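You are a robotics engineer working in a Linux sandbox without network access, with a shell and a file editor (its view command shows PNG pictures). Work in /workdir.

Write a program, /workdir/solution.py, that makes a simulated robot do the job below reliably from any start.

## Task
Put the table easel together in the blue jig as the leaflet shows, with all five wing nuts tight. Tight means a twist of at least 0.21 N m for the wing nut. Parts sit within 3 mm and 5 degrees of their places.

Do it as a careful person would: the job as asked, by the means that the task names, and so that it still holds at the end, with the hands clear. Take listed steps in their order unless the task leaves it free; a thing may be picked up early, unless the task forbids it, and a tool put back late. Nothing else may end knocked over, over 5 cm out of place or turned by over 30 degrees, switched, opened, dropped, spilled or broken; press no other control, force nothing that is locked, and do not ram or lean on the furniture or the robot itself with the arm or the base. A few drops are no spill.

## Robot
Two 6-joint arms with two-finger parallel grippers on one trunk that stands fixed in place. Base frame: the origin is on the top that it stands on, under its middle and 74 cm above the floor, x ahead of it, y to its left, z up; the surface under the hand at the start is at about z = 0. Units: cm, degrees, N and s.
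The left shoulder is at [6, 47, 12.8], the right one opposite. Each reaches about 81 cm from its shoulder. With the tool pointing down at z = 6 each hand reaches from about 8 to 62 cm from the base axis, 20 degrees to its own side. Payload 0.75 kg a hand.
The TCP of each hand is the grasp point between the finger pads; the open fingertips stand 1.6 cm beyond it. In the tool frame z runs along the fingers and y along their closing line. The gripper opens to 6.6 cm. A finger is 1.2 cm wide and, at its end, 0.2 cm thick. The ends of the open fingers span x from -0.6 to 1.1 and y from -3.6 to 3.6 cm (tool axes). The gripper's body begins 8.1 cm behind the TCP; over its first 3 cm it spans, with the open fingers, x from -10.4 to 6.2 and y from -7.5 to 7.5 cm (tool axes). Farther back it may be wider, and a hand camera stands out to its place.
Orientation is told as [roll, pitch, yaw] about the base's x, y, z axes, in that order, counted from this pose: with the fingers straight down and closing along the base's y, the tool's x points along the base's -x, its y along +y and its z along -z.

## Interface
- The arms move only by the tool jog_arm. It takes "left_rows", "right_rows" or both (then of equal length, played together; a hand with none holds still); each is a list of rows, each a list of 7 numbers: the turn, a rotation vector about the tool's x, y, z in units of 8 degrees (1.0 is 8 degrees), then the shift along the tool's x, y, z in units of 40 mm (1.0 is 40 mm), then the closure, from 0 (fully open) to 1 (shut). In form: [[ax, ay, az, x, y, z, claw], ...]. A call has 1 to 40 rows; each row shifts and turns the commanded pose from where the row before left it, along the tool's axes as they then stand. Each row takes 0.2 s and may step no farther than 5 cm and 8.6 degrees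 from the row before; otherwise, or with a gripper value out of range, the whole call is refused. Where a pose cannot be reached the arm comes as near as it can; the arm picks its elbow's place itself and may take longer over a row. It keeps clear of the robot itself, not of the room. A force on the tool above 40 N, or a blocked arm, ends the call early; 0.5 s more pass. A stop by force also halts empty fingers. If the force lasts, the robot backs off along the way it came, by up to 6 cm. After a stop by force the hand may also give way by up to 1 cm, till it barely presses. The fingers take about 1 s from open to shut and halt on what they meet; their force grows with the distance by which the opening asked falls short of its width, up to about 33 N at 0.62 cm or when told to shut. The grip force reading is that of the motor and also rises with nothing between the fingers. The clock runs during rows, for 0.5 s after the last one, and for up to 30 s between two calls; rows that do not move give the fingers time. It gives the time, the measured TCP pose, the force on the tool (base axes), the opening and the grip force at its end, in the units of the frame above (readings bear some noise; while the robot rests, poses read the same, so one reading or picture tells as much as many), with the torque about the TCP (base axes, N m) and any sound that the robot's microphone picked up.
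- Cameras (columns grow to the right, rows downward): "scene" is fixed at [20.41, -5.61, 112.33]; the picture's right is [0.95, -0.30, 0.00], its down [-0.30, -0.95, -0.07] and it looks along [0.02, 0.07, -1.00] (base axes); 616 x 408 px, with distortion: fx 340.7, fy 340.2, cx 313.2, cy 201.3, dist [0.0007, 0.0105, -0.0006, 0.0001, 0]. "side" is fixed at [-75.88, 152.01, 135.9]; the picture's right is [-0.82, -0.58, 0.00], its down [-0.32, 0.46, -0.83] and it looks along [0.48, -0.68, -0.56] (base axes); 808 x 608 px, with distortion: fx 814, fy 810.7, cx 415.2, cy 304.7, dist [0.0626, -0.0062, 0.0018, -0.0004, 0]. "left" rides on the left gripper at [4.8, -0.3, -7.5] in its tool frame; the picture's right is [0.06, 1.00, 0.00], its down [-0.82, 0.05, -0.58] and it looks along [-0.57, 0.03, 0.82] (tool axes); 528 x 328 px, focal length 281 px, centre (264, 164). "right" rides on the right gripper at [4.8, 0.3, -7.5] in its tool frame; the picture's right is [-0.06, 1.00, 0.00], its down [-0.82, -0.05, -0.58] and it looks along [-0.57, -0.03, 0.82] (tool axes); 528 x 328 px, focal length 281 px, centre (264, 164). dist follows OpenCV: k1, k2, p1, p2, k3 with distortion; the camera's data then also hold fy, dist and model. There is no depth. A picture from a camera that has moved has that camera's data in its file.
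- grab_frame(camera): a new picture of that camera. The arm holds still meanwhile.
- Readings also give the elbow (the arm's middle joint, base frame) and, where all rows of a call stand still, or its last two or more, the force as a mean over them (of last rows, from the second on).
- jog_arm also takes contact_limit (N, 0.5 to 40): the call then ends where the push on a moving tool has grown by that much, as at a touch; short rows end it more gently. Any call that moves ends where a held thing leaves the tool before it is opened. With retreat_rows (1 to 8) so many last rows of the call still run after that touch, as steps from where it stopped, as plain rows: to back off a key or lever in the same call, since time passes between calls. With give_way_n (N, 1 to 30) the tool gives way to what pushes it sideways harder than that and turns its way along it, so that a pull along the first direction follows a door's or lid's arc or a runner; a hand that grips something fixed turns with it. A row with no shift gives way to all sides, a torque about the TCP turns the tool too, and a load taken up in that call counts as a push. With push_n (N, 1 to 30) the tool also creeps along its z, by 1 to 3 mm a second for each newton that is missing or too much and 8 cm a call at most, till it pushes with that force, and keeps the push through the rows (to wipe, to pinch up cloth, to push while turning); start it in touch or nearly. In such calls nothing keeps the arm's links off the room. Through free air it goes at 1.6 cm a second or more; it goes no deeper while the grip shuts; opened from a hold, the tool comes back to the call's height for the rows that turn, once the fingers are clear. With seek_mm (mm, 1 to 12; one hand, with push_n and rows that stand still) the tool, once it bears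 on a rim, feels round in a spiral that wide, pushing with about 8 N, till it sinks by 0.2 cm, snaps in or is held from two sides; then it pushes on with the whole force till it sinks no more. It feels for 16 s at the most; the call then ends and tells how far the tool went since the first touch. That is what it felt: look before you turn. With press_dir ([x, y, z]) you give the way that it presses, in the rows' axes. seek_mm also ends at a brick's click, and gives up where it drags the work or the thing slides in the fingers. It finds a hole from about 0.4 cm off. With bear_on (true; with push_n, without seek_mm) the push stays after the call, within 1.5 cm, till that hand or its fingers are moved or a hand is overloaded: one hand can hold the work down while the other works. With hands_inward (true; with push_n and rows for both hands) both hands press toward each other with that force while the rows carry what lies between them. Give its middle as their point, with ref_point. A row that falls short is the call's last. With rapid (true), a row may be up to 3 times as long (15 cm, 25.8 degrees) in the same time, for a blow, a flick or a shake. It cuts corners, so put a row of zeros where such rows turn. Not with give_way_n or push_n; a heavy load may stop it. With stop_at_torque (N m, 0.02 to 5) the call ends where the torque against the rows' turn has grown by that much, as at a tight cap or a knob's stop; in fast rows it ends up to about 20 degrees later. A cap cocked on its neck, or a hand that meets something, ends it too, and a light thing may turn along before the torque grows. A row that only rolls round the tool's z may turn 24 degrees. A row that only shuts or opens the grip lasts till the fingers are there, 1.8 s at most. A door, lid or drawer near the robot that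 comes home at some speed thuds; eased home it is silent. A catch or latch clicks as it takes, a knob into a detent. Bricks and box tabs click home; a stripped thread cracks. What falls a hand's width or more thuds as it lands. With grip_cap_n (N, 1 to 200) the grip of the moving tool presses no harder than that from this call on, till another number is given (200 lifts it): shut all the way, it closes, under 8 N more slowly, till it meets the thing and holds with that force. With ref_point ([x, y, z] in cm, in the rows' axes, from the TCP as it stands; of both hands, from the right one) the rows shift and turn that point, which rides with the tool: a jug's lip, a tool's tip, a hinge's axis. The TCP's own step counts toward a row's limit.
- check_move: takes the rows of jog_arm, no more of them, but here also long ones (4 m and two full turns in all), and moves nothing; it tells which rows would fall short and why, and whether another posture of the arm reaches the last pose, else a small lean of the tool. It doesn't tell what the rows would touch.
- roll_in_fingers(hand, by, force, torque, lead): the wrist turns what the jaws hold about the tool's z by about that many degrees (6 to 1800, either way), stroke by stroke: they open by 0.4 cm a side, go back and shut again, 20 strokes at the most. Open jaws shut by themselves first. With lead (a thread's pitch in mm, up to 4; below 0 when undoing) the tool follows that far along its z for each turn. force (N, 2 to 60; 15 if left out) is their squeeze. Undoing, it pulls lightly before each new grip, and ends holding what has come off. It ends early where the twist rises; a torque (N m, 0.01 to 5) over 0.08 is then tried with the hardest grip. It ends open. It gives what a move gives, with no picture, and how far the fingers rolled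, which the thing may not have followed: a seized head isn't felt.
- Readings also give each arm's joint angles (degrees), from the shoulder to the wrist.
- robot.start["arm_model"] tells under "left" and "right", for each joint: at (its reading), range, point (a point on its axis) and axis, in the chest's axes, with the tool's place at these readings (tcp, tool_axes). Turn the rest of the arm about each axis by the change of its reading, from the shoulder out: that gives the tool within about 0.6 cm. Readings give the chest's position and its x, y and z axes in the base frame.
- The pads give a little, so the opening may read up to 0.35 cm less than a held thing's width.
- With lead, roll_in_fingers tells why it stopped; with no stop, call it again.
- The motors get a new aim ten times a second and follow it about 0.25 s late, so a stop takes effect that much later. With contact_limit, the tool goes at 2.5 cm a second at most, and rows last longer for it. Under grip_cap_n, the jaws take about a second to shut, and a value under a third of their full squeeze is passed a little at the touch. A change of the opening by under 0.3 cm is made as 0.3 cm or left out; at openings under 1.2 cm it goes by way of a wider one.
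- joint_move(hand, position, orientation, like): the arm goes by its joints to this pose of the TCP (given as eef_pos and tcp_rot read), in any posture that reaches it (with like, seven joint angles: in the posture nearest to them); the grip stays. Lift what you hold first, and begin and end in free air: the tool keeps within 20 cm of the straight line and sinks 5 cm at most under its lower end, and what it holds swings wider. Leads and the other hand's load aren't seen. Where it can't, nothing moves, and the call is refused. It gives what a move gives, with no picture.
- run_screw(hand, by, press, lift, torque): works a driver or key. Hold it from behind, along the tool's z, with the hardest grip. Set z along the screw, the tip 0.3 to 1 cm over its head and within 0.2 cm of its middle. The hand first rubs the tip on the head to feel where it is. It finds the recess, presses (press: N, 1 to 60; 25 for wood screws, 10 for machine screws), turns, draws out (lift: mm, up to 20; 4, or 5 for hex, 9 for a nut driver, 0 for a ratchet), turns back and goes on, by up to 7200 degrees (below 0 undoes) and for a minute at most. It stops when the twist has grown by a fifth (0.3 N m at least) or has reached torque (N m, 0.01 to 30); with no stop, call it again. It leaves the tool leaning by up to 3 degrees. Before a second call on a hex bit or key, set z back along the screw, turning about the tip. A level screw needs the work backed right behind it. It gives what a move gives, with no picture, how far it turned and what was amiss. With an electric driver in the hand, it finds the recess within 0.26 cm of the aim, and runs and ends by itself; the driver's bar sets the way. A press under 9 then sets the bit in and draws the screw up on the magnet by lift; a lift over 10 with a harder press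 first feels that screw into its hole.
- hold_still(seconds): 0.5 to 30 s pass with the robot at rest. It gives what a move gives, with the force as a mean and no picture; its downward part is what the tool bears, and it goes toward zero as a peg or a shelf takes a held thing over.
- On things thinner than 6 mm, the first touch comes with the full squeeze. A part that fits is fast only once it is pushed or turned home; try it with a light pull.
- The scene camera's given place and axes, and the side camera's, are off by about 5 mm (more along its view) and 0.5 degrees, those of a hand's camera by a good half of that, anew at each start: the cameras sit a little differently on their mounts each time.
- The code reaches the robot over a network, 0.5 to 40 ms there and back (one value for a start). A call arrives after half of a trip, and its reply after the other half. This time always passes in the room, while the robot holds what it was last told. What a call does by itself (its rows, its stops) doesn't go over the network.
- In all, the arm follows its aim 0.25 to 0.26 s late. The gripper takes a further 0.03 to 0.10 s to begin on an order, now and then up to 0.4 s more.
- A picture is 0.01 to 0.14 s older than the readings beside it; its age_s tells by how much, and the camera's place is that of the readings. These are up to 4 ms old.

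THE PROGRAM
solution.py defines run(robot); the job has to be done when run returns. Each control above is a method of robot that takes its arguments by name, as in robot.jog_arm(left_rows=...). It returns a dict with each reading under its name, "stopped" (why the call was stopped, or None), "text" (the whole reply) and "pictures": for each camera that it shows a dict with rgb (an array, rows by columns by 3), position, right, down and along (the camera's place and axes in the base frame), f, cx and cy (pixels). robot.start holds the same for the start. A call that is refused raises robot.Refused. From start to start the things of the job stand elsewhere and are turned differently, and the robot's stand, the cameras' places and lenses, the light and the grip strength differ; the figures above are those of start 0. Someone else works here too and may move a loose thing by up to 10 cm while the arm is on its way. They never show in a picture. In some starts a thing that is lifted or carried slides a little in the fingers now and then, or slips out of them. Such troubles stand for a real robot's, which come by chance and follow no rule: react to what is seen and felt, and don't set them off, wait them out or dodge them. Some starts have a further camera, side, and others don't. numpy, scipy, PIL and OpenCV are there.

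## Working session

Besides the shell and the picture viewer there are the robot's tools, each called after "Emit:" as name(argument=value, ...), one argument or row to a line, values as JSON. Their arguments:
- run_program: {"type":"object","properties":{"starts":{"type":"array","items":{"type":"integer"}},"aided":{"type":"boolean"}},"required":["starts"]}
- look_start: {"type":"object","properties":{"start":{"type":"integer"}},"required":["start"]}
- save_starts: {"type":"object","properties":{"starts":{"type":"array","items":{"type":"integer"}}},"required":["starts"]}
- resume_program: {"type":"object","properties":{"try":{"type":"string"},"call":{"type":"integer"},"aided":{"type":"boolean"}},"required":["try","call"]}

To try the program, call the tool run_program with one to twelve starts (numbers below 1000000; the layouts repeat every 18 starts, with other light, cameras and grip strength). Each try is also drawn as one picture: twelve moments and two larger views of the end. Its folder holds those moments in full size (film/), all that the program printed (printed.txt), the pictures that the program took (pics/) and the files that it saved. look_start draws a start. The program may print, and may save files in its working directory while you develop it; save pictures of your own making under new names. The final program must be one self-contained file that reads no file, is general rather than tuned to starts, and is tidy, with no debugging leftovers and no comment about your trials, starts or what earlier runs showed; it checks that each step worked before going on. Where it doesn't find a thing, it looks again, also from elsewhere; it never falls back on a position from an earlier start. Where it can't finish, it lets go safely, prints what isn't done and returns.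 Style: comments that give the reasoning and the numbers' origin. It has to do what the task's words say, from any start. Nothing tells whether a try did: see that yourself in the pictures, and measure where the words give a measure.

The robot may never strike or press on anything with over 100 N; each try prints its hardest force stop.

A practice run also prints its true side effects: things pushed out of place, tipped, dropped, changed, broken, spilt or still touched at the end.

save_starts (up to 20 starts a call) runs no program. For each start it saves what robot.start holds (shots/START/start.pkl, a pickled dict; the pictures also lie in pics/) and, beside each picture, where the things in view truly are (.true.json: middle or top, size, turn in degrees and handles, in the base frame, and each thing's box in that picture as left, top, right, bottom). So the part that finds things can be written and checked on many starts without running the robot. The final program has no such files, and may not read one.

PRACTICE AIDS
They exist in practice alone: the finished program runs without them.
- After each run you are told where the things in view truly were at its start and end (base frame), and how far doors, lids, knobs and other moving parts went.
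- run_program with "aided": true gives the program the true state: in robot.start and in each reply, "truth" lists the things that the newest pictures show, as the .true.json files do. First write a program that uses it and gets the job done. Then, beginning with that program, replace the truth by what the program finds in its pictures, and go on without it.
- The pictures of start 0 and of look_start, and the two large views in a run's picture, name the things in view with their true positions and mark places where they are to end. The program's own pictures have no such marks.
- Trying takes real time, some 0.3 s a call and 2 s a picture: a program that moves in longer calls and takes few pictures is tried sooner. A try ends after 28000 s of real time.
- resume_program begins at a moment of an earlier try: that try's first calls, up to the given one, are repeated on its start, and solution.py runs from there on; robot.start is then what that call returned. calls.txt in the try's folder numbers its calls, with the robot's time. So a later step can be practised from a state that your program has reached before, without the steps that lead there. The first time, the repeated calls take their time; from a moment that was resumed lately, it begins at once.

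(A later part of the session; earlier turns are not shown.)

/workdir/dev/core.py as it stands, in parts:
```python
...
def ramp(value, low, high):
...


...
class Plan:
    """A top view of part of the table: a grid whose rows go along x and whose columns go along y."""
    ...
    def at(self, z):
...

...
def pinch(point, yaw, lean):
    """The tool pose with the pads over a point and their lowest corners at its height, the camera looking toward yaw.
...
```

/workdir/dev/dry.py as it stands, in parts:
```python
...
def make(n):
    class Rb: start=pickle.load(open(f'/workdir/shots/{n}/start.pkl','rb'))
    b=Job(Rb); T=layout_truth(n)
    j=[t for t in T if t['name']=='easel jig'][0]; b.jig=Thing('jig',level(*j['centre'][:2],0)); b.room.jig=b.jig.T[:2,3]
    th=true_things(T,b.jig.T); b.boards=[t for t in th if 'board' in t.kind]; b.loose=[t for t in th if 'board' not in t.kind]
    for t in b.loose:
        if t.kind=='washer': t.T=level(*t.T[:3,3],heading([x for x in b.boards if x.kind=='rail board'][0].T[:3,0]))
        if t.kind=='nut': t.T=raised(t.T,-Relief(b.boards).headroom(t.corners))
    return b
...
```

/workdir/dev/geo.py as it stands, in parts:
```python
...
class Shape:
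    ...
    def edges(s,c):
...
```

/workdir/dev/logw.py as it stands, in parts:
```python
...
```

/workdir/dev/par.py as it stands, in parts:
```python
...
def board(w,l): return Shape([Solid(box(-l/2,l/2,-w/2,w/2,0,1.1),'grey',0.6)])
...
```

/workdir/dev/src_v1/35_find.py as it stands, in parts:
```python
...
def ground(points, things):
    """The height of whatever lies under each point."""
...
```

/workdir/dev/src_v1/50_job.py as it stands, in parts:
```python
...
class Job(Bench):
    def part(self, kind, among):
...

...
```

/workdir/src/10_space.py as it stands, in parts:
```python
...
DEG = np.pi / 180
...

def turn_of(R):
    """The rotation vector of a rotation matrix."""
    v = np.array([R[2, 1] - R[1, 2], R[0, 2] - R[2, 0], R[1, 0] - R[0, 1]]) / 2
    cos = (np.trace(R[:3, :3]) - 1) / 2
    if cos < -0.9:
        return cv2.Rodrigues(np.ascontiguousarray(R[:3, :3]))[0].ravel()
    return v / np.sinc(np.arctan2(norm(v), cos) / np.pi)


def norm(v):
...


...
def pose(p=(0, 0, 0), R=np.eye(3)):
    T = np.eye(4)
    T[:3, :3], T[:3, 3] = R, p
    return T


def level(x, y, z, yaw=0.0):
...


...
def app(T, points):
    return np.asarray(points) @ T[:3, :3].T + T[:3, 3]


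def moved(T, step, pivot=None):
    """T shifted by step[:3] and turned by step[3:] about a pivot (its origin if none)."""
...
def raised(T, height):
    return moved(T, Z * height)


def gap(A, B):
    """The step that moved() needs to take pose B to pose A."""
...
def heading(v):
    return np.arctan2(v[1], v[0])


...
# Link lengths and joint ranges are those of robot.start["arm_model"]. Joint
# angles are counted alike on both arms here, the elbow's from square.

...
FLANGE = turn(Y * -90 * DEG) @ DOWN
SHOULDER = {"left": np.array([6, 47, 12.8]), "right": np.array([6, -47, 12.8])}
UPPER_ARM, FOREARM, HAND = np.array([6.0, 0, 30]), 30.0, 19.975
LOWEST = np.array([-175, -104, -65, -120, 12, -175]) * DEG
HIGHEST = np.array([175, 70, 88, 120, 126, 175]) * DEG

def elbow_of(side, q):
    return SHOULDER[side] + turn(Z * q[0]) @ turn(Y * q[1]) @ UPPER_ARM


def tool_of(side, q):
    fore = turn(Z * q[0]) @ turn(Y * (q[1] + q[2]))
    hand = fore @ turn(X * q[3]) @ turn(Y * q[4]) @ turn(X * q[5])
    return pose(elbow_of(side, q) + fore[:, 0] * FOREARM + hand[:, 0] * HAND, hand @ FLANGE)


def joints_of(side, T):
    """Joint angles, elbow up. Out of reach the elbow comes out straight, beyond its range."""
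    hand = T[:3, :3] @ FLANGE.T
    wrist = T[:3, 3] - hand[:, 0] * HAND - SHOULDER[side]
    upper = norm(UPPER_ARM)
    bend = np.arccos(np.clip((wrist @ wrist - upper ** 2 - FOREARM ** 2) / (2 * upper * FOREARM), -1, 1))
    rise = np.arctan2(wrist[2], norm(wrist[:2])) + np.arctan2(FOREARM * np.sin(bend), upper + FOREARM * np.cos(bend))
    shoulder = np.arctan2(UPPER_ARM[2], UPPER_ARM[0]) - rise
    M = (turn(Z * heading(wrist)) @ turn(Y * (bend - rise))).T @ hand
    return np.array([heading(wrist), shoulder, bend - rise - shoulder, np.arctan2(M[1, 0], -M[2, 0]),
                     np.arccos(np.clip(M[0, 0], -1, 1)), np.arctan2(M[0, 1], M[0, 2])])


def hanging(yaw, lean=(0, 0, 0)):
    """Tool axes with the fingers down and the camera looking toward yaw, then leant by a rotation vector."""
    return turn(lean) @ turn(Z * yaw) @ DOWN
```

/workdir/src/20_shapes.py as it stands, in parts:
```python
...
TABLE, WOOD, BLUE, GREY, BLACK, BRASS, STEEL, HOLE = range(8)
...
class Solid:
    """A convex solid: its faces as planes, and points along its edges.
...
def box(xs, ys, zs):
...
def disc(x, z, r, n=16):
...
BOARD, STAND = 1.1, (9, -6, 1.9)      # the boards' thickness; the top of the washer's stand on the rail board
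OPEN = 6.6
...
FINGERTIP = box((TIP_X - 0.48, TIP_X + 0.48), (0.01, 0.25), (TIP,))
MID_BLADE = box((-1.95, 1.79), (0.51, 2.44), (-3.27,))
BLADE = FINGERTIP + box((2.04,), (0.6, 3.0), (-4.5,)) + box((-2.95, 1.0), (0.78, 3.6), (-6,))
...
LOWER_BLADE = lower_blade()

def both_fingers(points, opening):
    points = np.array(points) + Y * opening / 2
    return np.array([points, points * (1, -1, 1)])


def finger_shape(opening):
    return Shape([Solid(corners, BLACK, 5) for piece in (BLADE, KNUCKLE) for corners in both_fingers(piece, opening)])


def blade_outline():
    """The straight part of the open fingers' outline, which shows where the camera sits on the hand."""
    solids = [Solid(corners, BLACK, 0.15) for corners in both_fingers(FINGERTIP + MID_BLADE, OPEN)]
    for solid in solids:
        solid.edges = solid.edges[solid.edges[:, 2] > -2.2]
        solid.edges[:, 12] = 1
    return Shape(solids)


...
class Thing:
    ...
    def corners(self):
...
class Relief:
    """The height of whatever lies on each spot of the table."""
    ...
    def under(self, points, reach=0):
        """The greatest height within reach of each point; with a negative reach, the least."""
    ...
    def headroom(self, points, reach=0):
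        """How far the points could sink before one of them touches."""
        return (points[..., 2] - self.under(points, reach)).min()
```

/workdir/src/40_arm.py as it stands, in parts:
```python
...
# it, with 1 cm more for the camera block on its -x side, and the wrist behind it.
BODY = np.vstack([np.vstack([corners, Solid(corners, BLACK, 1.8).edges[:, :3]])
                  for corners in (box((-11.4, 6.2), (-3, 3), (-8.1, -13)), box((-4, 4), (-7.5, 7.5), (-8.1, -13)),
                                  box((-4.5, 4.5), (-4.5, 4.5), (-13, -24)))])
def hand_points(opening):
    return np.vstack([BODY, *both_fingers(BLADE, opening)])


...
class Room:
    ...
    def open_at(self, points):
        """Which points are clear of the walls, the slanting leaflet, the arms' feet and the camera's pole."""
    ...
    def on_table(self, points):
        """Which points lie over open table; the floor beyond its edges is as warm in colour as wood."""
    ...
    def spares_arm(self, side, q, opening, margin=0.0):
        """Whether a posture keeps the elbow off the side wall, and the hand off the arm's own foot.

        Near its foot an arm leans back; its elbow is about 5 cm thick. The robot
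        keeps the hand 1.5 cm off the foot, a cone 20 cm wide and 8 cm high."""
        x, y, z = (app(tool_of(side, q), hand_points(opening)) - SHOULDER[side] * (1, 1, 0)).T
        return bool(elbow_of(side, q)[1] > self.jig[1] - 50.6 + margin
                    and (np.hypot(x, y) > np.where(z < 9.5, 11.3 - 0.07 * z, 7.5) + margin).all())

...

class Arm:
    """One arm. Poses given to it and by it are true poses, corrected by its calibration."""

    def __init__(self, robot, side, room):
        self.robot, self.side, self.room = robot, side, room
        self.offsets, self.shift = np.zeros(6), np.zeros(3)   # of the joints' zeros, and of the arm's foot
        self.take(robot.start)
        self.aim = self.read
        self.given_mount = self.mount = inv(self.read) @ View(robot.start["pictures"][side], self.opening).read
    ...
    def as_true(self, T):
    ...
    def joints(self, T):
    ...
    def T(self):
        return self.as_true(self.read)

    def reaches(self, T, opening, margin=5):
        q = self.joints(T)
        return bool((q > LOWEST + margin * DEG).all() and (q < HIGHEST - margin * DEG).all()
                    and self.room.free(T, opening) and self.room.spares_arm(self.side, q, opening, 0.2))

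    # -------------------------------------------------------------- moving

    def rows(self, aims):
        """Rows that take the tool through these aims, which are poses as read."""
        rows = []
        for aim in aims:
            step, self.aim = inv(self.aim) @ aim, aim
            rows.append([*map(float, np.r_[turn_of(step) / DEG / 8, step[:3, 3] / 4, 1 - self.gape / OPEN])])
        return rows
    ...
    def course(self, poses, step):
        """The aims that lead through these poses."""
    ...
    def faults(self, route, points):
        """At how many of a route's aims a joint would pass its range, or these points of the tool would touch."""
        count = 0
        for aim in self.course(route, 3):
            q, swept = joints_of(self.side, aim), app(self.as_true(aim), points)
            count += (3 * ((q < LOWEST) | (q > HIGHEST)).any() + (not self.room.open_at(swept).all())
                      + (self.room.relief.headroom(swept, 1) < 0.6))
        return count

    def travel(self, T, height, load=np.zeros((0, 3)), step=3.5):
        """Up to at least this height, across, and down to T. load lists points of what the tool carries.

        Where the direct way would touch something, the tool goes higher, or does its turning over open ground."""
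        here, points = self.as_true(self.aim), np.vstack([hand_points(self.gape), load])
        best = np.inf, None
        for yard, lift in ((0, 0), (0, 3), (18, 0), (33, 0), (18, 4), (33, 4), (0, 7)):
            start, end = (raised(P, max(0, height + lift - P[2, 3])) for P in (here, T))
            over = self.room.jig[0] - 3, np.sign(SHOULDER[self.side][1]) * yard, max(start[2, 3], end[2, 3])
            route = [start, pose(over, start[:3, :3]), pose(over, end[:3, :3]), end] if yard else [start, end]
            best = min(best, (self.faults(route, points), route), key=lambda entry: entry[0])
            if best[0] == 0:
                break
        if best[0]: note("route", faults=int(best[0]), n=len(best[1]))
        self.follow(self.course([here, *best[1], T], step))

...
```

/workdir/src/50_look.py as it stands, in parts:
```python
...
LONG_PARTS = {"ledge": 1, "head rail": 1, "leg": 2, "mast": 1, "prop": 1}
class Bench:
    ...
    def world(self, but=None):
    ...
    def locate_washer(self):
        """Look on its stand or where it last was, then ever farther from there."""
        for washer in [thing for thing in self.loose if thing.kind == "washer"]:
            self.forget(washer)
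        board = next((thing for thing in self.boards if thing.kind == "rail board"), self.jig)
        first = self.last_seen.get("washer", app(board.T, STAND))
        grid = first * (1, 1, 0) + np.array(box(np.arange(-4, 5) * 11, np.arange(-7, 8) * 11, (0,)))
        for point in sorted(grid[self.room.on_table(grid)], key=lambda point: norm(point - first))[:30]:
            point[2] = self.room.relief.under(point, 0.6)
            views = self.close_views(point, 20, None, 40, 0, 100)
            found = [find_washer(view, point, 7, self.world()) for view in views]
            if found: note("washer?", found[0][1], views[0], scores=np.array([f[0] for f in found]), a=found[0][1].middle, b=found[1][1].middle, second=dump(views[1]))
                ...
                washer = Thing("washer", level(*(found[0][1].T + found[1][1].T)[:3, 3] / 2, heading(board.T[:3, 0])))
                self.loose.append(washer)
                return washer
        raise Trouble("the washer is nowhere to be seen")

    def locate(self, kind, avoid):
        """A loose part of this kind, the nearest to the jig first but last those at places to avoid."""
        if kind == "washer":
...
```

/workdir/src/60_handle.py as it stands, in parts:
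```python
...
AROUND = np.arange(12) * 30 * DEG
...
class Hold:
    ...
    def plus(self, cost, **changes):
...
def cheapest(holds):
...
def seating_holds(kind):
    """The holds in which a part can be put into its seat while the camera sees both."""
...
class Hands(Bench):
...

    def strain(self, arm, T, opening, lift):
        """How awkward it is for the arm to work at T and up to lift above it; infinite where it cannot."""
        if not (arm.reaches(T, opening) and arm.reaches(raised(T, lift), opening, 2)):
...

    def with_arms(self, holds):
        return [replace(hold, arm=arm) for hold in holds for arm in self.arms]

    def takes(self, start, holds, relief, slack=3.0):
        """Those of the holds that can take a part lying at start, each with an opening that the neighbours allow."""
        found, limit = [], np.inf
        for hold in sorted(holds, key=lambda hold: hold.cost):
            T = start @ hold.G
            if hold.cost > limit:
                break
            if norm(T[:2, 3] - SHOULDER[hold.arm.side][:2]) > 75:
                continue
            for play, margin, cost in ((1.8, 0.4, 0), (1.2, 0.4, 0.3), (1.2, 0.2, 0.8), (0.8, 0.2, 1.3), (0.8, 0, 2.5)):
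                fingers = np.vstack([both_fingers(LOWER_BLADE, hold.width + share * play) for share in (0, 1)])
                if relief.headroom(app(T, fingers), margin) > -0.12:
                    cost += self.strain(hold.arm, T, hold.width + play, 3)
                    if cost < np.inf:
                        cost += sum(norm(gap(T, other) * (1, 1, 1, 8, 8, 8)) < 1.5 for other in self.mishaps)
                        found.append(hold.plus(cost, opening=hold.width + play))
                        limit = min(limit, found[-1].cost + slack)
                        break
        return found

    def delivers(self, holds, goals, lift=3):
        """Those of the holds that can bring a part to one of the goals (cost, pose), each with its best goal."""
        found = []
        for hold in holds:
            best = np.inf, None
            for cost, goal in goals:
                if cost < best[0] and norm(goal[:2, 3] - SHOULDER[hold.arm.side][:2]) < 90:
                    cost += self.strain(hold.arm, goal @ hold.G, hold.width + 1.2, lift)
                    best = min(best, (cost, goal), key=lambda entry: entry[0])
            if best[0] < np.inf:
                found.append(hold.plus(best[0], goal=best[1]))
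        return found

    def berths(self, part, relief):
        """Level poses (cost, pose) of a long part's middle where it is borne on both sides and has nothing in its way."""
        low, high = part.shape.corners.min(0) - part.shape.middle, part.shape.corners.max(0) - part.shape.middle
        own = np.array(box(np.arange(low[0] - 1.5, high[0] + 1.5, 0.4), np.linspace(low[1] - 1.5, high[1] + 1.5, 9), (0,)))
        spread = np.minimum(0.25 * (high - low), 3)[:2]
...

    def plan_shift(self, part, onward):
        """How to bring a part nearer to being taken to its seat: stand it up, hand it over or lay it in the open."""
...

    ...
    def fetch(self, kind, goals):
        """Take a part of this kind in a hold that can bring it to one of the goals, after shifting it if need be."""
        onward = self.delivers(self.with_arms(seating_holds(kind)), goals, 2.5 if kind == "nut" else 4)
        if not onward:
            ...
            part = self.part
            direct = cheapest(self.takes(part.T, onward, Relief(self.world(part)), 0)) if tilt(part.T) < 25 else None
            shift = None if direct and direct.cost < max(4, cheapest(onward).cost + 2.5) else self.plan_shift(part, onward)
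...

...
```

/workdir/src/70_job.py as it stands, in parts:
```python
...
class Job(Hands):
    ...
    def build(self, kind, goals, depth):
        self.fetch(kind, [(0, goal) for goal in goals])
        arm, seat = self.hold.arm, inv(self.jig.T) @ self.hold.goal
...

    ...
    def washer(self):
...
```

```bash
cd /workdir && python - <<'EOF'
p='src/10_space.py'; s=open(p).read()
s=s.replace('''def turn_of(R):''','''def about(axis, angle):
    """The rotation matrix about axis 0, 1 or 2 for an angle; or a stack of them, for an array of angles."""
    R, i, j = np.zeros(np.shape(angle) + (3, 3)), (axis + 1) % 3, (axis + 2) % 3
    R[..., axis, axis] = 1
    R[..., i, i] = R[..., j, j] = np.cos(angle)
    R[..., j, i], R[..., i, j] = np.sin(angle), -np.sin(angle)
    return R


def turn_of(R):''')
s=s.replace('''    T = np.eye(4)
    T[:3, :3], T[:3, 3] = R, p
    return T
''','''    T = np.zeros(np.shape(p)[:-1] + (4, 4))
    T[..., :3, :3], T[..., :3, 3], T[..., 3, 3] = R, p, 1
    return T
''')
s=s.replace('''    return np.asarray(points) @ T[:3, :3].T + T[:3, 3]
''','''    """The points as placed by a pose, or by each of a stack of poses."""
    return np.asarray(points) @ np.swapaxes(T[..., :3, :3], -1, -2) + (T[:3, 3] if T.ndim == 2 else T[:, None, :3, 3])
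''')
s=s.replace("    return moved(T, Z * height)","    return pose(Z * height) @ T")
s=s.replace("np.arctan2(v[1], v[0])","np.arctan2(v[..., 1], v[..., 0])")
a=s.index("def elbow_of"); b=s.index("def hanging")
s=s[:a]+'''def elbow_of(side, q):
    return SHOULDER[side] + about(2, q[..., 0]) @ about(1, q[..., 1]) @ UPPER_ARM


def tool_of(side, q):
    fore = about(2, q[..., 0]) @ about(1, q[..., 1] + q[..., 2])
    hand = fore @ about(0, q[..., 3]) @ about(1, q[..., 4]) @ about(0, q[..., 5])
    return pose(elbow_of(side, q) + fore[..., 0] * FOREARM + hand[..., 0] * HAND, hand @ FLANGE)


def joints_of(side, T):
    """Joint angles, elbow up. Out of reach the elbow comes out straight, beyond its range."""
    hand = T[..., :3, :3] @ FLANGE.T
    wrist = T[..., :3, 3] - hand[..., 0] * HAND - SHOULDER[side]
    upper = norm(UPPER_ARM)
    bend = np.arccos(np.clip((norm(wrist) ** 2 - upper ** 2 - FOREARM ** 2) / (2 * upper * FOREARM), -1, 1))
    rise = np.arctan2(wrist[..., 2], norm(wrist[..., :2])) + np.arctan2(FOREARM * np.sin(bend), upper + FOREARM * np.cos(bend))
    shoulder = np.arctan2(UPPER_ARM[2], UPPER_ARM[0]) - rise
    M = np.moveaxis(about(1, rise - bend) @ about(2, -heading(wrist)) @ hand, (-2, -1), (0, 1))
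    return np.stack([heading(wrist), shoulder, bend - rise - shoulder, np.arctan2(M[1, 0], -M[2, 0]),
                     np.arccos(np.clip(M[0, 0], -1, 1)), np.arctan2(M[0, 1], M[0, 2])], -1)


'''+s[b:]
s=s.replace("# angles are counted alike on both arms here, the elbow's from square.","# angles are counted alike on both arms here, the elbow's from square. The\n# functions also take stacks of postures or poses, which the planning needs.")
open(p,'w').write(s)

p='src/20_shapes.py'; s=open(p).read()
s=s.replace("return (points[..., 2] - self.under(points, reach)).min()","return (points[..., 2] - self.under(points, reach)).min(-1)")
s=s.replace('''def both_fingers(points, opening):
    points = np.array(points) + Y * opening / 2
    return np.array([points, points * (1, -1, 1)])
''','''def both_fingers(points, opening):
    points = np.array(points) + Y * opening / 2
    return np.vstack([points, points * (1, -1, 1)])
''')
s=s.replace("for corners in both_fingers(piece, opening)])","for corners in np.split(both_fingers(piece, opening), 2)])")
s=s.replace("for corners in both_fingers(FINGERTIP + MID_BLADE, OPEN)]","for corners in np.split(both_fingers(FINGERTIP + MID_BLADE, OPEN), 2)]")
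open(p,'w').write(s)

p='src/40_arm.py'; s=open(p).read()
s=s.replace("np.vstack([BODY, *both_fingers(BLADE, opening)])","np.vstack([BODY, both_fingers(BLADE, opening)])")
s=s.replace("Solid(corners, BLACK, 1.8).edges[:, :3]","Solid(corners, BLACK, 2.5).edges[:, :3]")
a=s.index("        x, y, z = (app(tool_of(side, q)"); b=s.index("class Arm:")
s=s[:a]+'''        points = app(tool_of(side, q), hand_points(opening))
        foot = np.where(points[..., 2] < 9.5, 11.3 - 0.07 * points[..., 2], 7.5)
        return ((elbow_of(side, q)[..., 1] > self.jig[1] - 50.6 + margin)
                & (norm(points[..., :2] - SHOULDER[side][:2]) > foot + margin).all(-1))


'''+s[b:]
a=s.index("    def reaches("); b=s.index("    # -------------------------------------------------------------- moving")
s=s[:a]+'''    def strain(self, poses, opening, margin=5):
        """How awkward each of a stack of poses is: near the joints' ends, or with the gripper's body near the ground.

        It is infinite where the arm cannot go, keeping margin degrees from those ends."""
        q = self.joints(poses)
        play = np.minimum(q - LOWEST, HIGHEST - q) / DEG
        strain, k = np.full(len(poses), np.inf), np.flatnonzero((play > margin).all(1))
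        k = k[self.room.open_at(app(poses[k], hand_points(opening))).all(1)]
        k = k[self.room.spares_arm(self.side, q[k], opening, 0.2)]
        headroom = self.room.relief.headroom(app(poses[k], BODY), 1)
        strain[k] = np.where(headroom > 0.7, 2 * (ramp(-play[k], -25, 0) ** 2).sum(1) + ramp(-headroom, -2.2, -0.7), np.inf)
        return strain

    def reaches(self, T, opening, margin=5):
        return self.strain(T[None], opening, margin)[0] < np.inf

'''+s[b:]
a=s.index("        count = 0\n        for aim in self.course"); b=s.index("    def travel(")
s=s[:a]+'''        aims = np.array(self.course(route, 3))
        q, swept = joints_of(self.side, aims), app(self.as_true(aims), points)
        return (3 * ((q < LOWEST) | (q > HIGHEST)).any(1).sum() + (~self.room.open_at(swept).all(1)).sum()
                + (self.room.relief.headroom(swept, 1) < 0.6).sum())

'''+s[b:]
open(p,'w').write(s)

p='src/60_handle.py'; s=open(p).read()
a=s.index("    def strain(self, arm"); b=s.index("    def plan_shift")
s=s[:a]+'''    def with_arms(self, holds):
        return [replace(hold, arm=arm) for hold in holds for arm in self.arms]

    def strain(self, hold, places, lift=3):
        """How awkward the hold is with the part at each of a stack of places, and up to lift above them."""
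        poses = places @ hold.G
        strain = hold.arm.strain(poses, hold.width + 1.2)
        k = np.flatnonzero(strain < np.inf)
        strain[k[hold.arm.strain(raised(poses[k], lift), hold.width + 1.2, 2) == np.inf]] = np.inf
        return strain

    def takes(self, part, holds):
        """The best of the holds for taking the part where it lies, each with an opening that its neighbours allow."""
        found, relief = [], Relief(self.world(part))
        for hold in sorted(holds, key=lambda hold: hold.cost):
            T = part.T @ hold.G
            if found and hold.cost > found[0].cost + 3:
                break
            for play, margin, cost in ((1.8, 0.4, 0), (1.2, 0.4, 0.3), (1.2, 0.2, 0.8), (0.8, 0.2, 1.3), (0.8, 0, 2.5)):
                fingers = np.vstack([both_fingers(LOWER_BLADE, hold.width + share * play) for share in (0, 1)])
                if norm(T[:2, 3] - SHOULDER[hold.arm.side][:2]) < 75 and relief.headroom(app(T, fingers), margin) > -0.12:
                    cost += self.strain(hold, part.T[None])[0]
                    cost += sum(norm(gap(T, other) * (1, 1, 1, 8, 8, 8)) < 1.5 for other in self.mishaps)
                    found += [hold.plus(cost, opening=hold.width + play)] * int(cost < np.inf)
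                    break
        return sorted(found, key=lambda hold: hold.cost)[:12]

    def delivers(self, holds, goals, costs, lift=3):
        """Those of the holds that can bring the part to one of the goals, each with its best goal."""
        totals = [costs + self.strain(hold, goals, lift) for hold in holds]
        return [hold.plus(total.min(), goal=goals[total.argmin()]) for hold, total in zip(holds, totals) if total.min() < np.inf]

    def berths(self, part, relief):
        """Level poses (cost, pose) of a long part's middle where it is borne on both sides and has nothing in its way."""
        low, high = part.shape.corners.min(0) - part.shape.middle, part.shape.corners.max(0) - part.shape.middle
        own = np.array(box(np.arange(low[0] - 1.5, high[0] + 1.5, 0.4), np.linspace(low[1] - 1.5, high[1] + 1.5, 9), (0,)))
        spread = np.minimum(0.25 * (high - low), 3)[:2]
        places = [(0, 0), (-19, 0), (-21, 0)] + [(x, s * y) for x in (0, 6, -6) for y in (25, 30, 35, 40) for s in (1, -1)]
        for x, y in places:
            for yaw in (90, -90) if y == 0 else (0, 90, 180, -90):
                T = self.jig.T @ level(x, y, 0, yaw * DEG)
                heights = relief.under(app(T, own))
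                bearing = own[heights > heights.max() - 0.15, :2]
                if (bearing.min(0) < -spread).all() and (bearing.max(0) > spread).all() and self.room.on_table(app(T, own)).all():
                    yield norm(T[:3, 3] - part.middle) / 40, raised(T, heights.max())

    def clearings(self, part, relief, arms):
        """Level poses (cost, pose) for a small part on flat ground in reach of all the arms.

        The best have room for it to tumble and for a leaning hand, and lie at an easy reach."""
        points = Plan((8, -50), (55, 50), 2).at(0).reshape(-1, 3)
        points[:, 2] = relief.under(points)
        reach = np.max([norm(points[:, :2] - SHOULDER[arm.side][:2]) for arm in arms], 0)
        drops, bumps = ([abs(relief.under(points, s * r) - points[:, 2]) > 0.1 for r in radii]
                        for s, radii in ((-1, (1.8, 3)), (1, (2.4, 4, 6))))
        walled = 1 - self.room.open_at(points[:, None] + np.array(disc(0, 6, 13))).mean(1)
        way = norm(points - part.middle)
        cost = drops[1] + 1.0 * bumps[1] + 0.5 * bumps[2] + 4 * walled + ((reach - 34) / 20) ** 2 + way / 40
        cost[drops[0] | bumps[0] | ~self.room.on_table(points + 3 * X) | (way < 3)] = np.inf
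        return [(cost[k], level(*points[k], yaw)) for k in np.argsort(cost)[:50] for yaw in AROUND if cost[k] < np.inf]

    def best_shift(self, part, holds, stances, onward=()):
        """The cheapest hold, with its goal, for laying a part down elsewhere in one of the stances (cost, turn).

        If there are onward holds, the part must then lie so that one of those can take it."""
        relief, found = Relief(self.world(part)), []
        stances = [(cost, pose(-R @ part.shape.middle * (1, 1, 0) - Z * (part.shape.corners @ R.T)[:, 2].min(), R))
                   for cost, R in stances]
        for arm in self.arms:
            own = self.takes(part, [replace(hold, arm=arm) for hold in holds])
            spots = own and list(self.berths(part, relief) if part.kind in LONG_PARTS else
                                 self.clearings(part, relief, [arm] + [cheapest(onward).arm] * 1 if onward else [arm]))
            if spots:
                costs, goals = map(np.array, zip(*((a + b, spot @ stance) for a, spot in spots for b, stance in stances)))
                if onward:
                    costs += np.min([hold.cost + self.strain(hold, goals) for hold in onward], 0)
                found += self.delivers(own, goals, costs)
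        return cheapest(found)

'''+s[b:]
s=s.replace("[arm] + [cheapest(onward).arm] * 1 if onward else [arm]","[arm, cheapest(onward).arm] if onward else [arm]")
s=s.replace("self.with_arms(seating_holds(kind)), goals, 2.5","self.with_arms(seating_holds(kind)), np.array(goals), 0, 2.5")
s=s.replace("cheapest(self.takes(part.T, onward, Relief(self.world(part)), 0))","cheapest(self.takes(part, onward))")
open(p,'w').write(s)
p='src/70_job.py'; s=open(p).read()
s=s.replace("[(0, goal) for goal in goals]","goals")
open(p,'w').write(s)
p='src/50_look.py'; s=open(p).read()
s=s.replace('''                self.loose.append(washer)
''','''                self.loose.append(washer)
                off = (washer.middle - app(board.T, STAND)) * (1, 1, 0)
                if norm(off) < 1.5 and "washer" not in self.last_seen:
                    # Untouched, it marks its stand's place better than the board's far edges do.
                    board.T, washer.T[2, 3] = moved(board.T, off), STAND[2]
''')
open(p,'w').write(s)
p='dev/dry.py'; s=open(p).read()
s=s.replace("heading([x for x in b.boards if x.kind=='rail board'][0].T[:3,0]))","heading((bd:=[x for x in b.boards if x.kind=='rail board'][0]).T[:3,0])); bd.T=moved(bd.T,(t.middle-app(bd.T,STAND))*(1,1,0))")
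open(p,'w').write(s)
EOF
python dev/build.py core && time python dev/dry.py
```

```text
0 led:r0.0/0 hea:r0.0/0 (l1.0 w2.0 0>0 r0@30,-2) leg:r0.0/0 leg:l0.0/0 mas:l0.0/0 pro:l0.0/0 was:r1.6/0 (r3.1 w3.2 30>53 r32@12,-20) nut:r0.0/0 (r4.1 w3.2 30>54 r39@12,-20) nut:r0.0/0 (r2.4 w3.1 15>15 r115@12,-20) (r4.3 w3.2 15>61 r39@8,-20) nut:r0.3/4 (r3.1 w1.9 0>0 r64@12,-20) (r4.3 w3.2 15>61 r39@8,-20) nut:r0.3/4 (r3.1 w1.9 0>0 r74@12,-20) (r4.3 w3.2 15>61 r39@8,-20) nut:r3.3/13 6s
1 led:r0.0/0 hea:r0.0/0 (l0.8 w2.0 0>0 r0@30,-2) leg:r0.0/0 leg:l0.0/0 mas:l0.0/0 pro:l0.0/0 was:r1.6/0 (r3.2 w3.2 30>53 r32@12,-20) nut:r0.0/0 (r4.0 w3.2 30>53 r32@12,-20) nut:r0.0/0 (r2.3 w3.2 15>15 r115@12,-20) (r2.8 w3.2 30>53 r32@8,-20) nut:r0.3/4 (r0.8 w1.9 0>0 r115@12,-20) (r4.3 w3.2 15>61 r39@8,-20) nut:r0.3/4 (r3.3 w1.8 0>0 r88@12,-20) (r4.3 w3.2 15>61 r39@8,-20) nut:r3.3/13 7s
2 led:r0.0/0 hea:r0.0/0 (l1.1 w2.0 15>15 r0@36,-7) leg:r0.0/0 leg:l0.0/0 mas:l0.3/20 pro:l0.8/20 was:r1.5/0 (r0.9 w3.2 0>0 r115@14,-16) (r4.0 w3.2 15>61 r39@10,-18) nut:r0.0/0 (r4.0 w3.2 15>61 r39@14,-16) nut:r0.0/0 (r4.3 w3.2 15>61 r39@14,-16) nut:r0.1/0 (r3.3 w3.2 30>53 r32@14,-18) nut:r0.0/0 (r5.1 w2.9 0>0 r0@18,-26) nut:r2.0/10 6s
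3 led:r0.0/0 hea:r0.0/0 (l1.1 w2.0 15>15 r0@36,-7) leg:r0.0/0 leg:l0.0/0 mas:l0.3/20 pro:l0.8/20 was:r0.8/0 (r3.0 w3.2 30>53 r32@14,-18) nut:r0.0/0 (r3.3 w3.2 30>53 r32@14,-16) nut:r0.0/0 (r3.1 w3.2 30>53 r32@14,-18) nut:r0.1/0 (r4.6 w3.2 15>61 r39@14,-16) nut:r0.0/0 (r4.8 w3.2 15>61 r39@14,-16) nut:r2.0/10 4s
4 led:r0.0/0 hea:r0.1/10 (l0.9 w2.0 0>0 r0@36,-2) leg:r0.0/0 leg:l0.2/10 mas:l0.0/0 pro:l0.3/0 !3 was:r2.0/8 (r2.5 w1.9 0>0 r75@18,-22) (r3.1 w3.2 30>53 r32@14,-18) nut:r0.0/0 (r2.9 w3.2 30>53 r32@18,-22) nut:r0.0/0 (r3.5 w3.2 25>58 r32@16,-20) nut:r1.7/10 (r4.0 w3.2 25>58 r32@16,-20) nut:r0.9/7 (r1.0 w1.8 0>0 r139@18,-22) (r3.0 w3.2 30>53 r32@16,-20) (r2.0 w1.4 0>0 r0@14,-2) nut:l0.4/4 9s
5 led:r0.0/0 hea:r0.1/10 (l0.9 w2.0 0>0 r0@30,-2) leg:r0.0/0 leg:l0.0/0 mas:l0.0/0 pro:l0.0/0 was:r1.6/0 (r2.9 w3.2 30>53 r32@12,-20) nut:r0.0/0 (r1.8 w2.3 15>15 r115@12,-20) (r4.3 w3.2 15>61 r39@8,-20) nut:r0.0/0 (r2.9 w3.2 35>55 r25@12,-20) nut:r0.3/4 (r0.8 w1.9 0>0 r115@12,-20) (r4.3 w3.2 15>61 r39@8,-20) nut:r0.3/4 (r4.7 w3.2 15>61 r39@10,-18) nut:r3.2/13 6s
6 led:r0.0/0 hea:r0.0/0 (l0.9 w2.0 0>0 r0@30,-2) leg:r0.0/0 leg:l0.0/0 mas:l0.0/0 pro:l0.0/0 was:r0.9/0 (r1.1 w1.9 0>0 r123@12,-20) (r4.3 w3.2 15>61 r39@8,-20) nut:r0.0/0 (r3.1 w3.2 30>53 r32@12,-20) nut:r0.0/0 (r0.6 w1.9 0>0 r122@12,-20) (r4.3 w3.2 15>61 r39@8,-20) nut:r0.3/4 (r3.4 w3.2 30>53 r32@12,-20) nut:r0.3/4 (r3.5 w3.2 30>53 r32@12,-20) nut:r3.2/13 6s
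7 (r3.5 w0.5 33>45 r0@36,-7) led:r0.0/0 hea:r0.0/0 (l1.1 w2.0 0>0 r0@16,-7) leg:r0.0/0 leg:l0.0/0 mas:l0.3/20 pro:l0.8/20 was:r1.5/0 (r0.4 w1.9 0>0 r115@18,-26) (r3.9 w3.2 15>61 r39@14,-16) nut:r0.0/0 (r3.0 w3.2 30>53 r32@14,-18) nut:r0.0/0 (r3.2 w3.2 30>53 r32@14,-18) nut:r0.1/0 (r3.3 w3.2 30>53 r32@14,-18) nut:r0.0/0 (r3.1 w3.2 30>53 r32@14,-18) nut:r2.1/10 6s
8 led:r0.0/0 hea:r0.0/0 (l0.9 w2.0 0>0 r0@30,-2) leg:r0.0/0 leg:l0.0/0 mas:l0.0/0 pro:l0.0/0 was:r1.6/0 (r4.3 w3.2 15>61 r39@10,-18) nut:r0.0/0 (r2.7 w1.9 0>0 r75@12,-20) (r4.3 w3.2 15>61 r39@8,-20) nut:r0.0/0 (r3.8 w3.2 25>58 r32@10,-18) nut:r0.3/4 (r3.2 w3.2 30>53 r32@12,-20) nut:r0.3/4 (r0.8 w1.9 0>0 r118@12,-20) (r4.3 w3.2 15>61 r39@8,-20) nut:r3.3/13 6s
9 led:r0.0/0 hea:r0.0/0 (l1.1 w2.0 15>15 r0@26,-7) leg:r0.0/0 leg:l0.0/0 mas:l0.0/0 (l1.1 w1.8 0>0 r0@32,23) !3 pro:l0.1/10 was:r1.5/0 (r3.1 w3.2 30>53 r32@8,-26) nut:r0.0/0 (r1.0 w1.9 0>0 r115@8,-26) (r1.8 w1.9 0>0 r115@8,-20) (r0.6 w1.9 0>0 r115@8,-26) (r1.8 w1.9 0>0 r115@8,-20) (r0.6 w1.9 0>0 r115@8,-26) (r1.8 w1.9 0>0 r115@8,-20) <<the nut does not come to lie as it should>> [  8.  -20.    0.5]t115 (r3.4 w3.2 35>55 r25@8,-26) nut:r0.0/0 (r1.1 w1.9 0>0 r115@50,-48) (r1.6 w1.9 0>0 r115@8,-26) (r1.8 w1.9 0>0 r115@8,-20) (r0.6 w1.9 0>0 r115@8,-26) (r1.8 w1.9 0>0 r115@8,-20) (r0.6 w1.9 0>0 r115@8,-26) <<the nut does not come to lie as it should>> [  8.  -26.    0.5]t115 (r5.3 w3.2 15>61 r39@8,-26) nut:r0.0/0 18s
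10 led:r0.0/0 hea:r0.0/0 (l1.1 w2.0 15>15 r0@26,-7) leg:r0.0/0 leg:l0.0/0 mas:l0.9/10 pro:l0.1/10 was:r1.5/0 (r3.6 w3.2 25>51 r39@8,-26) nut:r0.0/0 (r2.9 w1.4 0>0 r0@8,-26) nut:r0.0/0 (r3.5 w3.2 30>53 r32@8,-26) nut:r0.0/0 (r3.6 w3.2 30>53 r32@8,-26) nut:r0.0/0 (r3.5 w3.2 30>53 r32@8,-26) nut:r0.0/0 5s
11 led:r0.0/0 hea:r0.0/0 (l0.8 w2.0 0>0 r0@30,-2) leg:r0.0/0 leg:l0.0/0 mas:l0.0/0 pro:l0.0/0 was:r0.9/0 (r0.9 w1.9 0>0 r115@12,-20) (r4.3 w3.2 15>61 r39@8,-20) nut:r0.0/0 (r3.0 w3.2 30>53 r32@12,-20) nut:r0.0/0 (r2.9 w3.2 30>53 r32@12,-20) nut:r0.3/4 (r3.3 w3.2 15>15 r0@8,-12) nut:r0.3/4 (r3.3 w3.2 35>52 r32@12,-20) nut:r3.2/13 6s
12 led:r0.0/0 hea:r0.0/0 (l1.0 w2.0 0>0 r0@30,-2) leg:r0.0/0 leg:l0.0/0 mas:l0.0/0 pro:l0.0/0 was:r1.6/0 (r4.4 w3.2 25>58 r32@10,-18) nut:r0.0/0 (r3.3 w3.2 30>53 r32@12,-20) nut:r0.0/0 (r2.9 w3.2 30>53 r32@12,-20) nut:r0.3/4 (r3.0 w3.2 30>53 r32@12,-20) nut:r0.3/4 (r3.2 w3.2 30>53 r32@12,-20) nut:r3.2/13 4s
13 led:r0.0/0 hea:r0.1/10 (l1.0 w2.0 0>0 r0@36,-2) leg:r0.0/0 leg:l0.0/0 mas:l0.0/0 pro:l0.1/10 was:r1.3/8 (r0.5 w1.9 0>0 r119@16,-20) (r3.5 w3.2 30>53 r32@14,-16) nut:r0.0/0 (r3.2 w3.2 30>53 r32@16,-20) nut:r0.0/0 (r3.1 w3.2 30>53 r32@16,-20) nut:r1.7/10 (r2.9 w3.2 30>53 r32@16,-20) nut:r0.9/7 (r3.6 w3.2 30>53 r32@16,-20) (r2.0 w1.4 0>0 r0@14,-2) nut:l0.4/4 7s
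14 led:r0.0/0 hea:r0.0/0 (l1.1 w2.0 15>15 r0@26,-7) leg:r0.0/0 leg:l0.0/0 mas:l0.0/0 pro:l0.1/10 was:r1.5/0 (r1.0 w3.2 0>0 r0@8,-24) nut:r0.0/0 (r0.6 w3.2 0>0 r115@8,-26) (r1.8 w1.9 0>0 r115@8,-20) (r0.6 w1.9 0>0 r115@8,-26) (r1.8 w1.9 0>0 r115@8,-20) (r0.6 w1.9 0>0 r115@8,-26) (r1.8 w1.9 0>0 r115@8,-20) <<the nut does not come to lie as it should>> [  8.  -20.    0.5]t115 (r3.0 w2.6 15>15 r115@8,-26) (r1.8 w1.9 0>0 r115@8,-20) (r0.6 w1.9 0>0 r115@8,-26) (r1.8 w1.9 0>0 r115@8,-20) (r0.6 w1.9 0>0 r115@8,-26) (r1.8 w1.9 0>0 r115@8,-20) <<the nut does not come to lie as it should>> [  8.  -20.    0.5]t115 (r1.1 w1.9 0>0 r115@8,-26) (r1.8 w1.9 0>0 r115@8,-20) (r0.6 w1.9 0>0 r115@8,-26) (r1.8 w1.9 0>0 r115@8,-20) (r0.6 w1.9 0>0 r115@8,-26) (r1.8 w1.9 0>0 r115@8,-20) <<the nut does not come to lie as it should>> [  8.  -20.    0.5]t115 (r4.9 w3.2 25>54 r39@8,-26) nut:r0.0/0 25s
15 led:r0.0/0 hea:r0.1/10 (l1.0 w2.0 0>0 r0@36,-2) leg:r0.0/0 leg:l0.0/0 mas:l0.0/0 pro:l0.1/10 was:r2.0/8 (r2.7 w3.2 30>53 r32@16,-20) nut:r0.0/0 (r2.6 w1.9 0>0 r62@16,-20) (r3.5 w3.2 30>53 r32@14,-16) nut:r0.0/0 (r3.1 w3.2 30>53 r32@16,-20) nut:r1.7/10 (r0.7 w1.9 0>0 r120@16,-20) (r3.5 w3.2 30>53 r32@14,-16) nut:r0.9/7 (r3.1 w1.9 0>0 r81@16,-20) (r3.5 w3.2 30>53 r32@14,-16) (r1.9 w1.4 0>0 r0@14,-2) nut:l0.4/4 10s
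16 led:r0.0/0 hea:r0.0/0 (l1.0 w2.0 0>0 r0@16,-7) leg:r0.0/0 leg:l0.0/0 mas:l0.3/20 pro:l0.8/20 was:r1.5/0 (r1.3 w3.2 0>0 r0@14,-16) nut:r0.0/0 (r3.6 w3.2 25>58 r32@14,-16) nut:r0.0/0 (r4.7 w3.2 40>36 r39@18,-26) nut:r0.2/4 (r3.2 w3.2 30>53 r32@14,-18) nut:r0.0/0 (r1.1 w1.9 0>0 r115@18,-26) (r3.9 w3.2 15>61 r39@14,-16) nut:r2.0/10 6s
17 led:r0.0/0 hea:r0.1/10 (l0.9 w2.0 0>0 r0@36,-2) leg:r0.0/0 leg:l0.0/0 mas:l0.0/0 pro:l0.1/10 was:r1.3/8 (r3.2 w3.2 30>53 r32@16,-20) nut:r0.0/0 nut:r0.0/0 (r2.6 w3.2 30>53 r32@16,-20) nut:r1.7/10 nut:r0.9/7 (r1.8 w3.1 0>0 r115@16,-20) (r3.5 w3.2 30>53 r32@14,-16) (r1.9 w1.4 0>0 r0@14,-2) nut:l0.4/4 7s
real	1m14.864s
user	2m21.151s
sys	0m2.695s
```

```bash
cd /workdir && cat > /tmp/q.py <<'EOF'
exec(open('/workdir/dev/dry.py').read().split("if __name__")[0])
b=make(0); nuts=[t for t in b.loose if t.kind=='nut']; b.loose=nuts[:1]; p=nuts[0]; print(p.middle)
R=Relief(b.world(p)); C=b.clearings(p,R,[b.right])
print([(round(c,1),T[:3,3].round(1).tolist()) for c,T in C[::12]][:30])
a=b.right
for P in ((30,-33,1.1),(34,-30,1.1),(36,-34,1.1),(12,-20,0)):
  for lean in (-53,30):
    T=np.array([pinch(np.array(P)+Z*(.9 if lean<0 else 0),y,lean) for y in AROUND]); print(P,lean,a.strain(T,4.4).round(1))
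T=np.array([pinch(np.array((32,-33,2.)),y,-53) for y in AROUND]); print((a.joints(T)/DEG).round()); print(elbow_of('right',a.joints(T)).round())
EOF
python /tmp/q.py
```

```text
[ 17.5  -38.3    0.53]
[(np.float64(0.6), [12.0, -20.0, 0.0]), (np.float64(0.6), [10.0, -18.0, 0.0]), (np.float64(0.6), [12.0, -22.0, 0.0]), (np.float64(0.6), [10.0, -20.0, 0.0]), (np.float64(0.6), [8.0, -20.0, 0.0]), (np.float64(0.6), [10.0, -22.0, 0.0]), (np.float64(0.6), [12.0, -24.0, 0.0]), (np.float64(0.7), [8.0, -22.0, 0.0]), (np.float64(0.7), [10.0, -24.0, 0.0]), (np.float64(0.7), [12.0, -26.0, 0.0]), (np.float64(0.7), [8.0, -24.0, 0.0]), (np.float64(0.8), [10.0, -26.0, 0.0]), (np.float64(0.8), [8.0, -26.0, 0.0]), (np.float64(0.9), [8.0, -18.0, 0.0]), (np.float64(1.0), [12.0, -28.0, 0.0]), (np.float64(1.1), [14.0, -20.0, 0.0]), (np.float64(1.1), [14.0, -22.0, 0.0]), (np.float64(1.1), [12.0, -18.0, 0.0]), (np.float64(1.1), [14.0, -24.0, 0.0]), (np.float64(1.1), [8.0, -16.0, 0.0]), (np.float64(1.2), [14.0, -26.0, 0.0]), (np.float64(1.2), [8.0, -14.0, 0.0]), (np.float64(1.2), [8.0, -28.0, 0.0]), (np.float64(1.2), [8.0, -12.0, 0.0]), (np.float64(1.2), [14.0, -28.0, 0.0]), (np.float64(1.4), [10.0, -28.0, 0.0]), (np.float64(1.4), [12.0, -30.0, 0.0]), (np.float64(1.5), [10.0, -30.0, 0.0]), (np.float64(1.5), [8.0, -10.0, 0.0]), (np.float64(1.5), [8.0, -30.0, 0.0])]
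(30, -33, 1.1) -53 [0.2 inf 0.2 0.  0.  0.1 0.8 inf 0.8 0.1 0.  0. ]
(30, -33, 1.1) 30 [0.  0.  0.  0.  0.  0.  0.3 inf 0.3 0.  0.  0.1]
(34, -30, 1.1) -53 [0.1 inf 0.3 0.  0.4 0.  inf inf 0.7 0.  0.  0. ]
(34, -30, 1.1) 30 [0.  0.  0.  0.  0.  0.  0.3 inf 0.5 0.  0.1 0. ]
(36, -34, 1.1) -53 [1.3 inf 0.  0.  0.  0.  inf inf 0.3 0.  0.  0. ]
(36, -34, 1.1) 30 [inf 0.  0.  0.  0.  0.  0.8 inf 0.1 0.  0.  0. ]
(12, -20, 0) -53 [0.  0.  inf inf 0.6 0.6 0.6 inf inf inf inf inf]
(12, -20, 0) 30 [0.3 inf inf 0.6 inf 0.  0.  0.  inf inf 0.4 0.3]
[[  57.   -3.   69. -103.   43.  150.]
 [  26.   -9.   76.  174.   30. -177.]
 [  -2.   -2.   67.   98.   45. -149.]
 [  -6.    9.   50.   64.   62. -145.]
 [  -1.   19.   32.   45.   78. -147.]
 [   8.   28.   16.   29.   92. -154.]
 [  18.   34.    5.   15.  102. -166.]
 [  29.   36.    1.   -1.  106.  179.]
 [  40.   33.    6.  -16.  102.  164.]
 [  50.   27.   18.  -31.   91.  153.]
 [  58.   18.   34.  -46.   76.  146.]
 [  63.    8.   52.  -67.   60.  145.]]
[[  8. -43.  43.]
 [  7. -46.  43.]
 [ 11. -47.  43.]
 [ 17. -48.  41.]
 [ 22. -47.  39.]
 [ 25. -44.  37.]
 [ 27. -40.  34.]
 [ 26. -36.  34.]
 [ 23. -33.  35.]
 [ 18. -32.  37.]
 [ 14. -34.  39.]
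 [ 11. -38.  42.]]
```

```bash
cd /workdir && cat > /tmp/q.py <<'EOF'
exec(open('/workdir/dev/dry.py').read().split("if __name__")[0])
b=make(0); nuts=[t for t in b.loose if t.kind=='nut']; b.loose=nuts[:1]; p=nuts[0]; print(p.middle)
R=Relief(b.world(p)); P=np.array([(x,-33,0.) for x in range(16,50,3)])
for r in (0,-1.8,-3,2.4,4,6): print(r,R.under(P,r))
print(b.room.on_table(P), [t.T for t in b.boards])
EOF
python /tmp/q.py
```

```text
[ 17.5  -38.3    0.53]
0 [0.   1.15 1.15 1.15 1.15 1.15 1.15 1.15 1.15 1.15 1.15 0.  ]
-1.8 [0.   0.   1.15 1.15 1.15 1.15 1.15 1.15 1.15 1.15 0.   0.  ]
-3 [0.   0.   1.15 1.15 1.15 1.15 1.15 1.15 1.15 1.15 0.   0.  ]
2.4 [0.   1.15 1.15 1.15 1.15 1.15 1.15 1.15 1.15 1.15 1.15 1.15]
4 [1.15 1.15 1.15 1.15 1.15 1.15 1.15 1.15 1.15 1.15 1.15 1.15]
6 [1.15 1.15 1.15 1.15 1.15 1.15 1.15 1.15 1.15 1.15 1.15 1.15]
[ True  True  True  True  True  True  True  True  True  True  True False] [array([[  1.  ,   0.  ,   0.  ,  33.  ],
       [  0.  ,   1.  ,   0.  , -34.1 ],
       [  0.  ,   0.  ,   1.  ,   0.05],
       [  0.  ,   0.  ,   0.  ,   1.  ]])]
```

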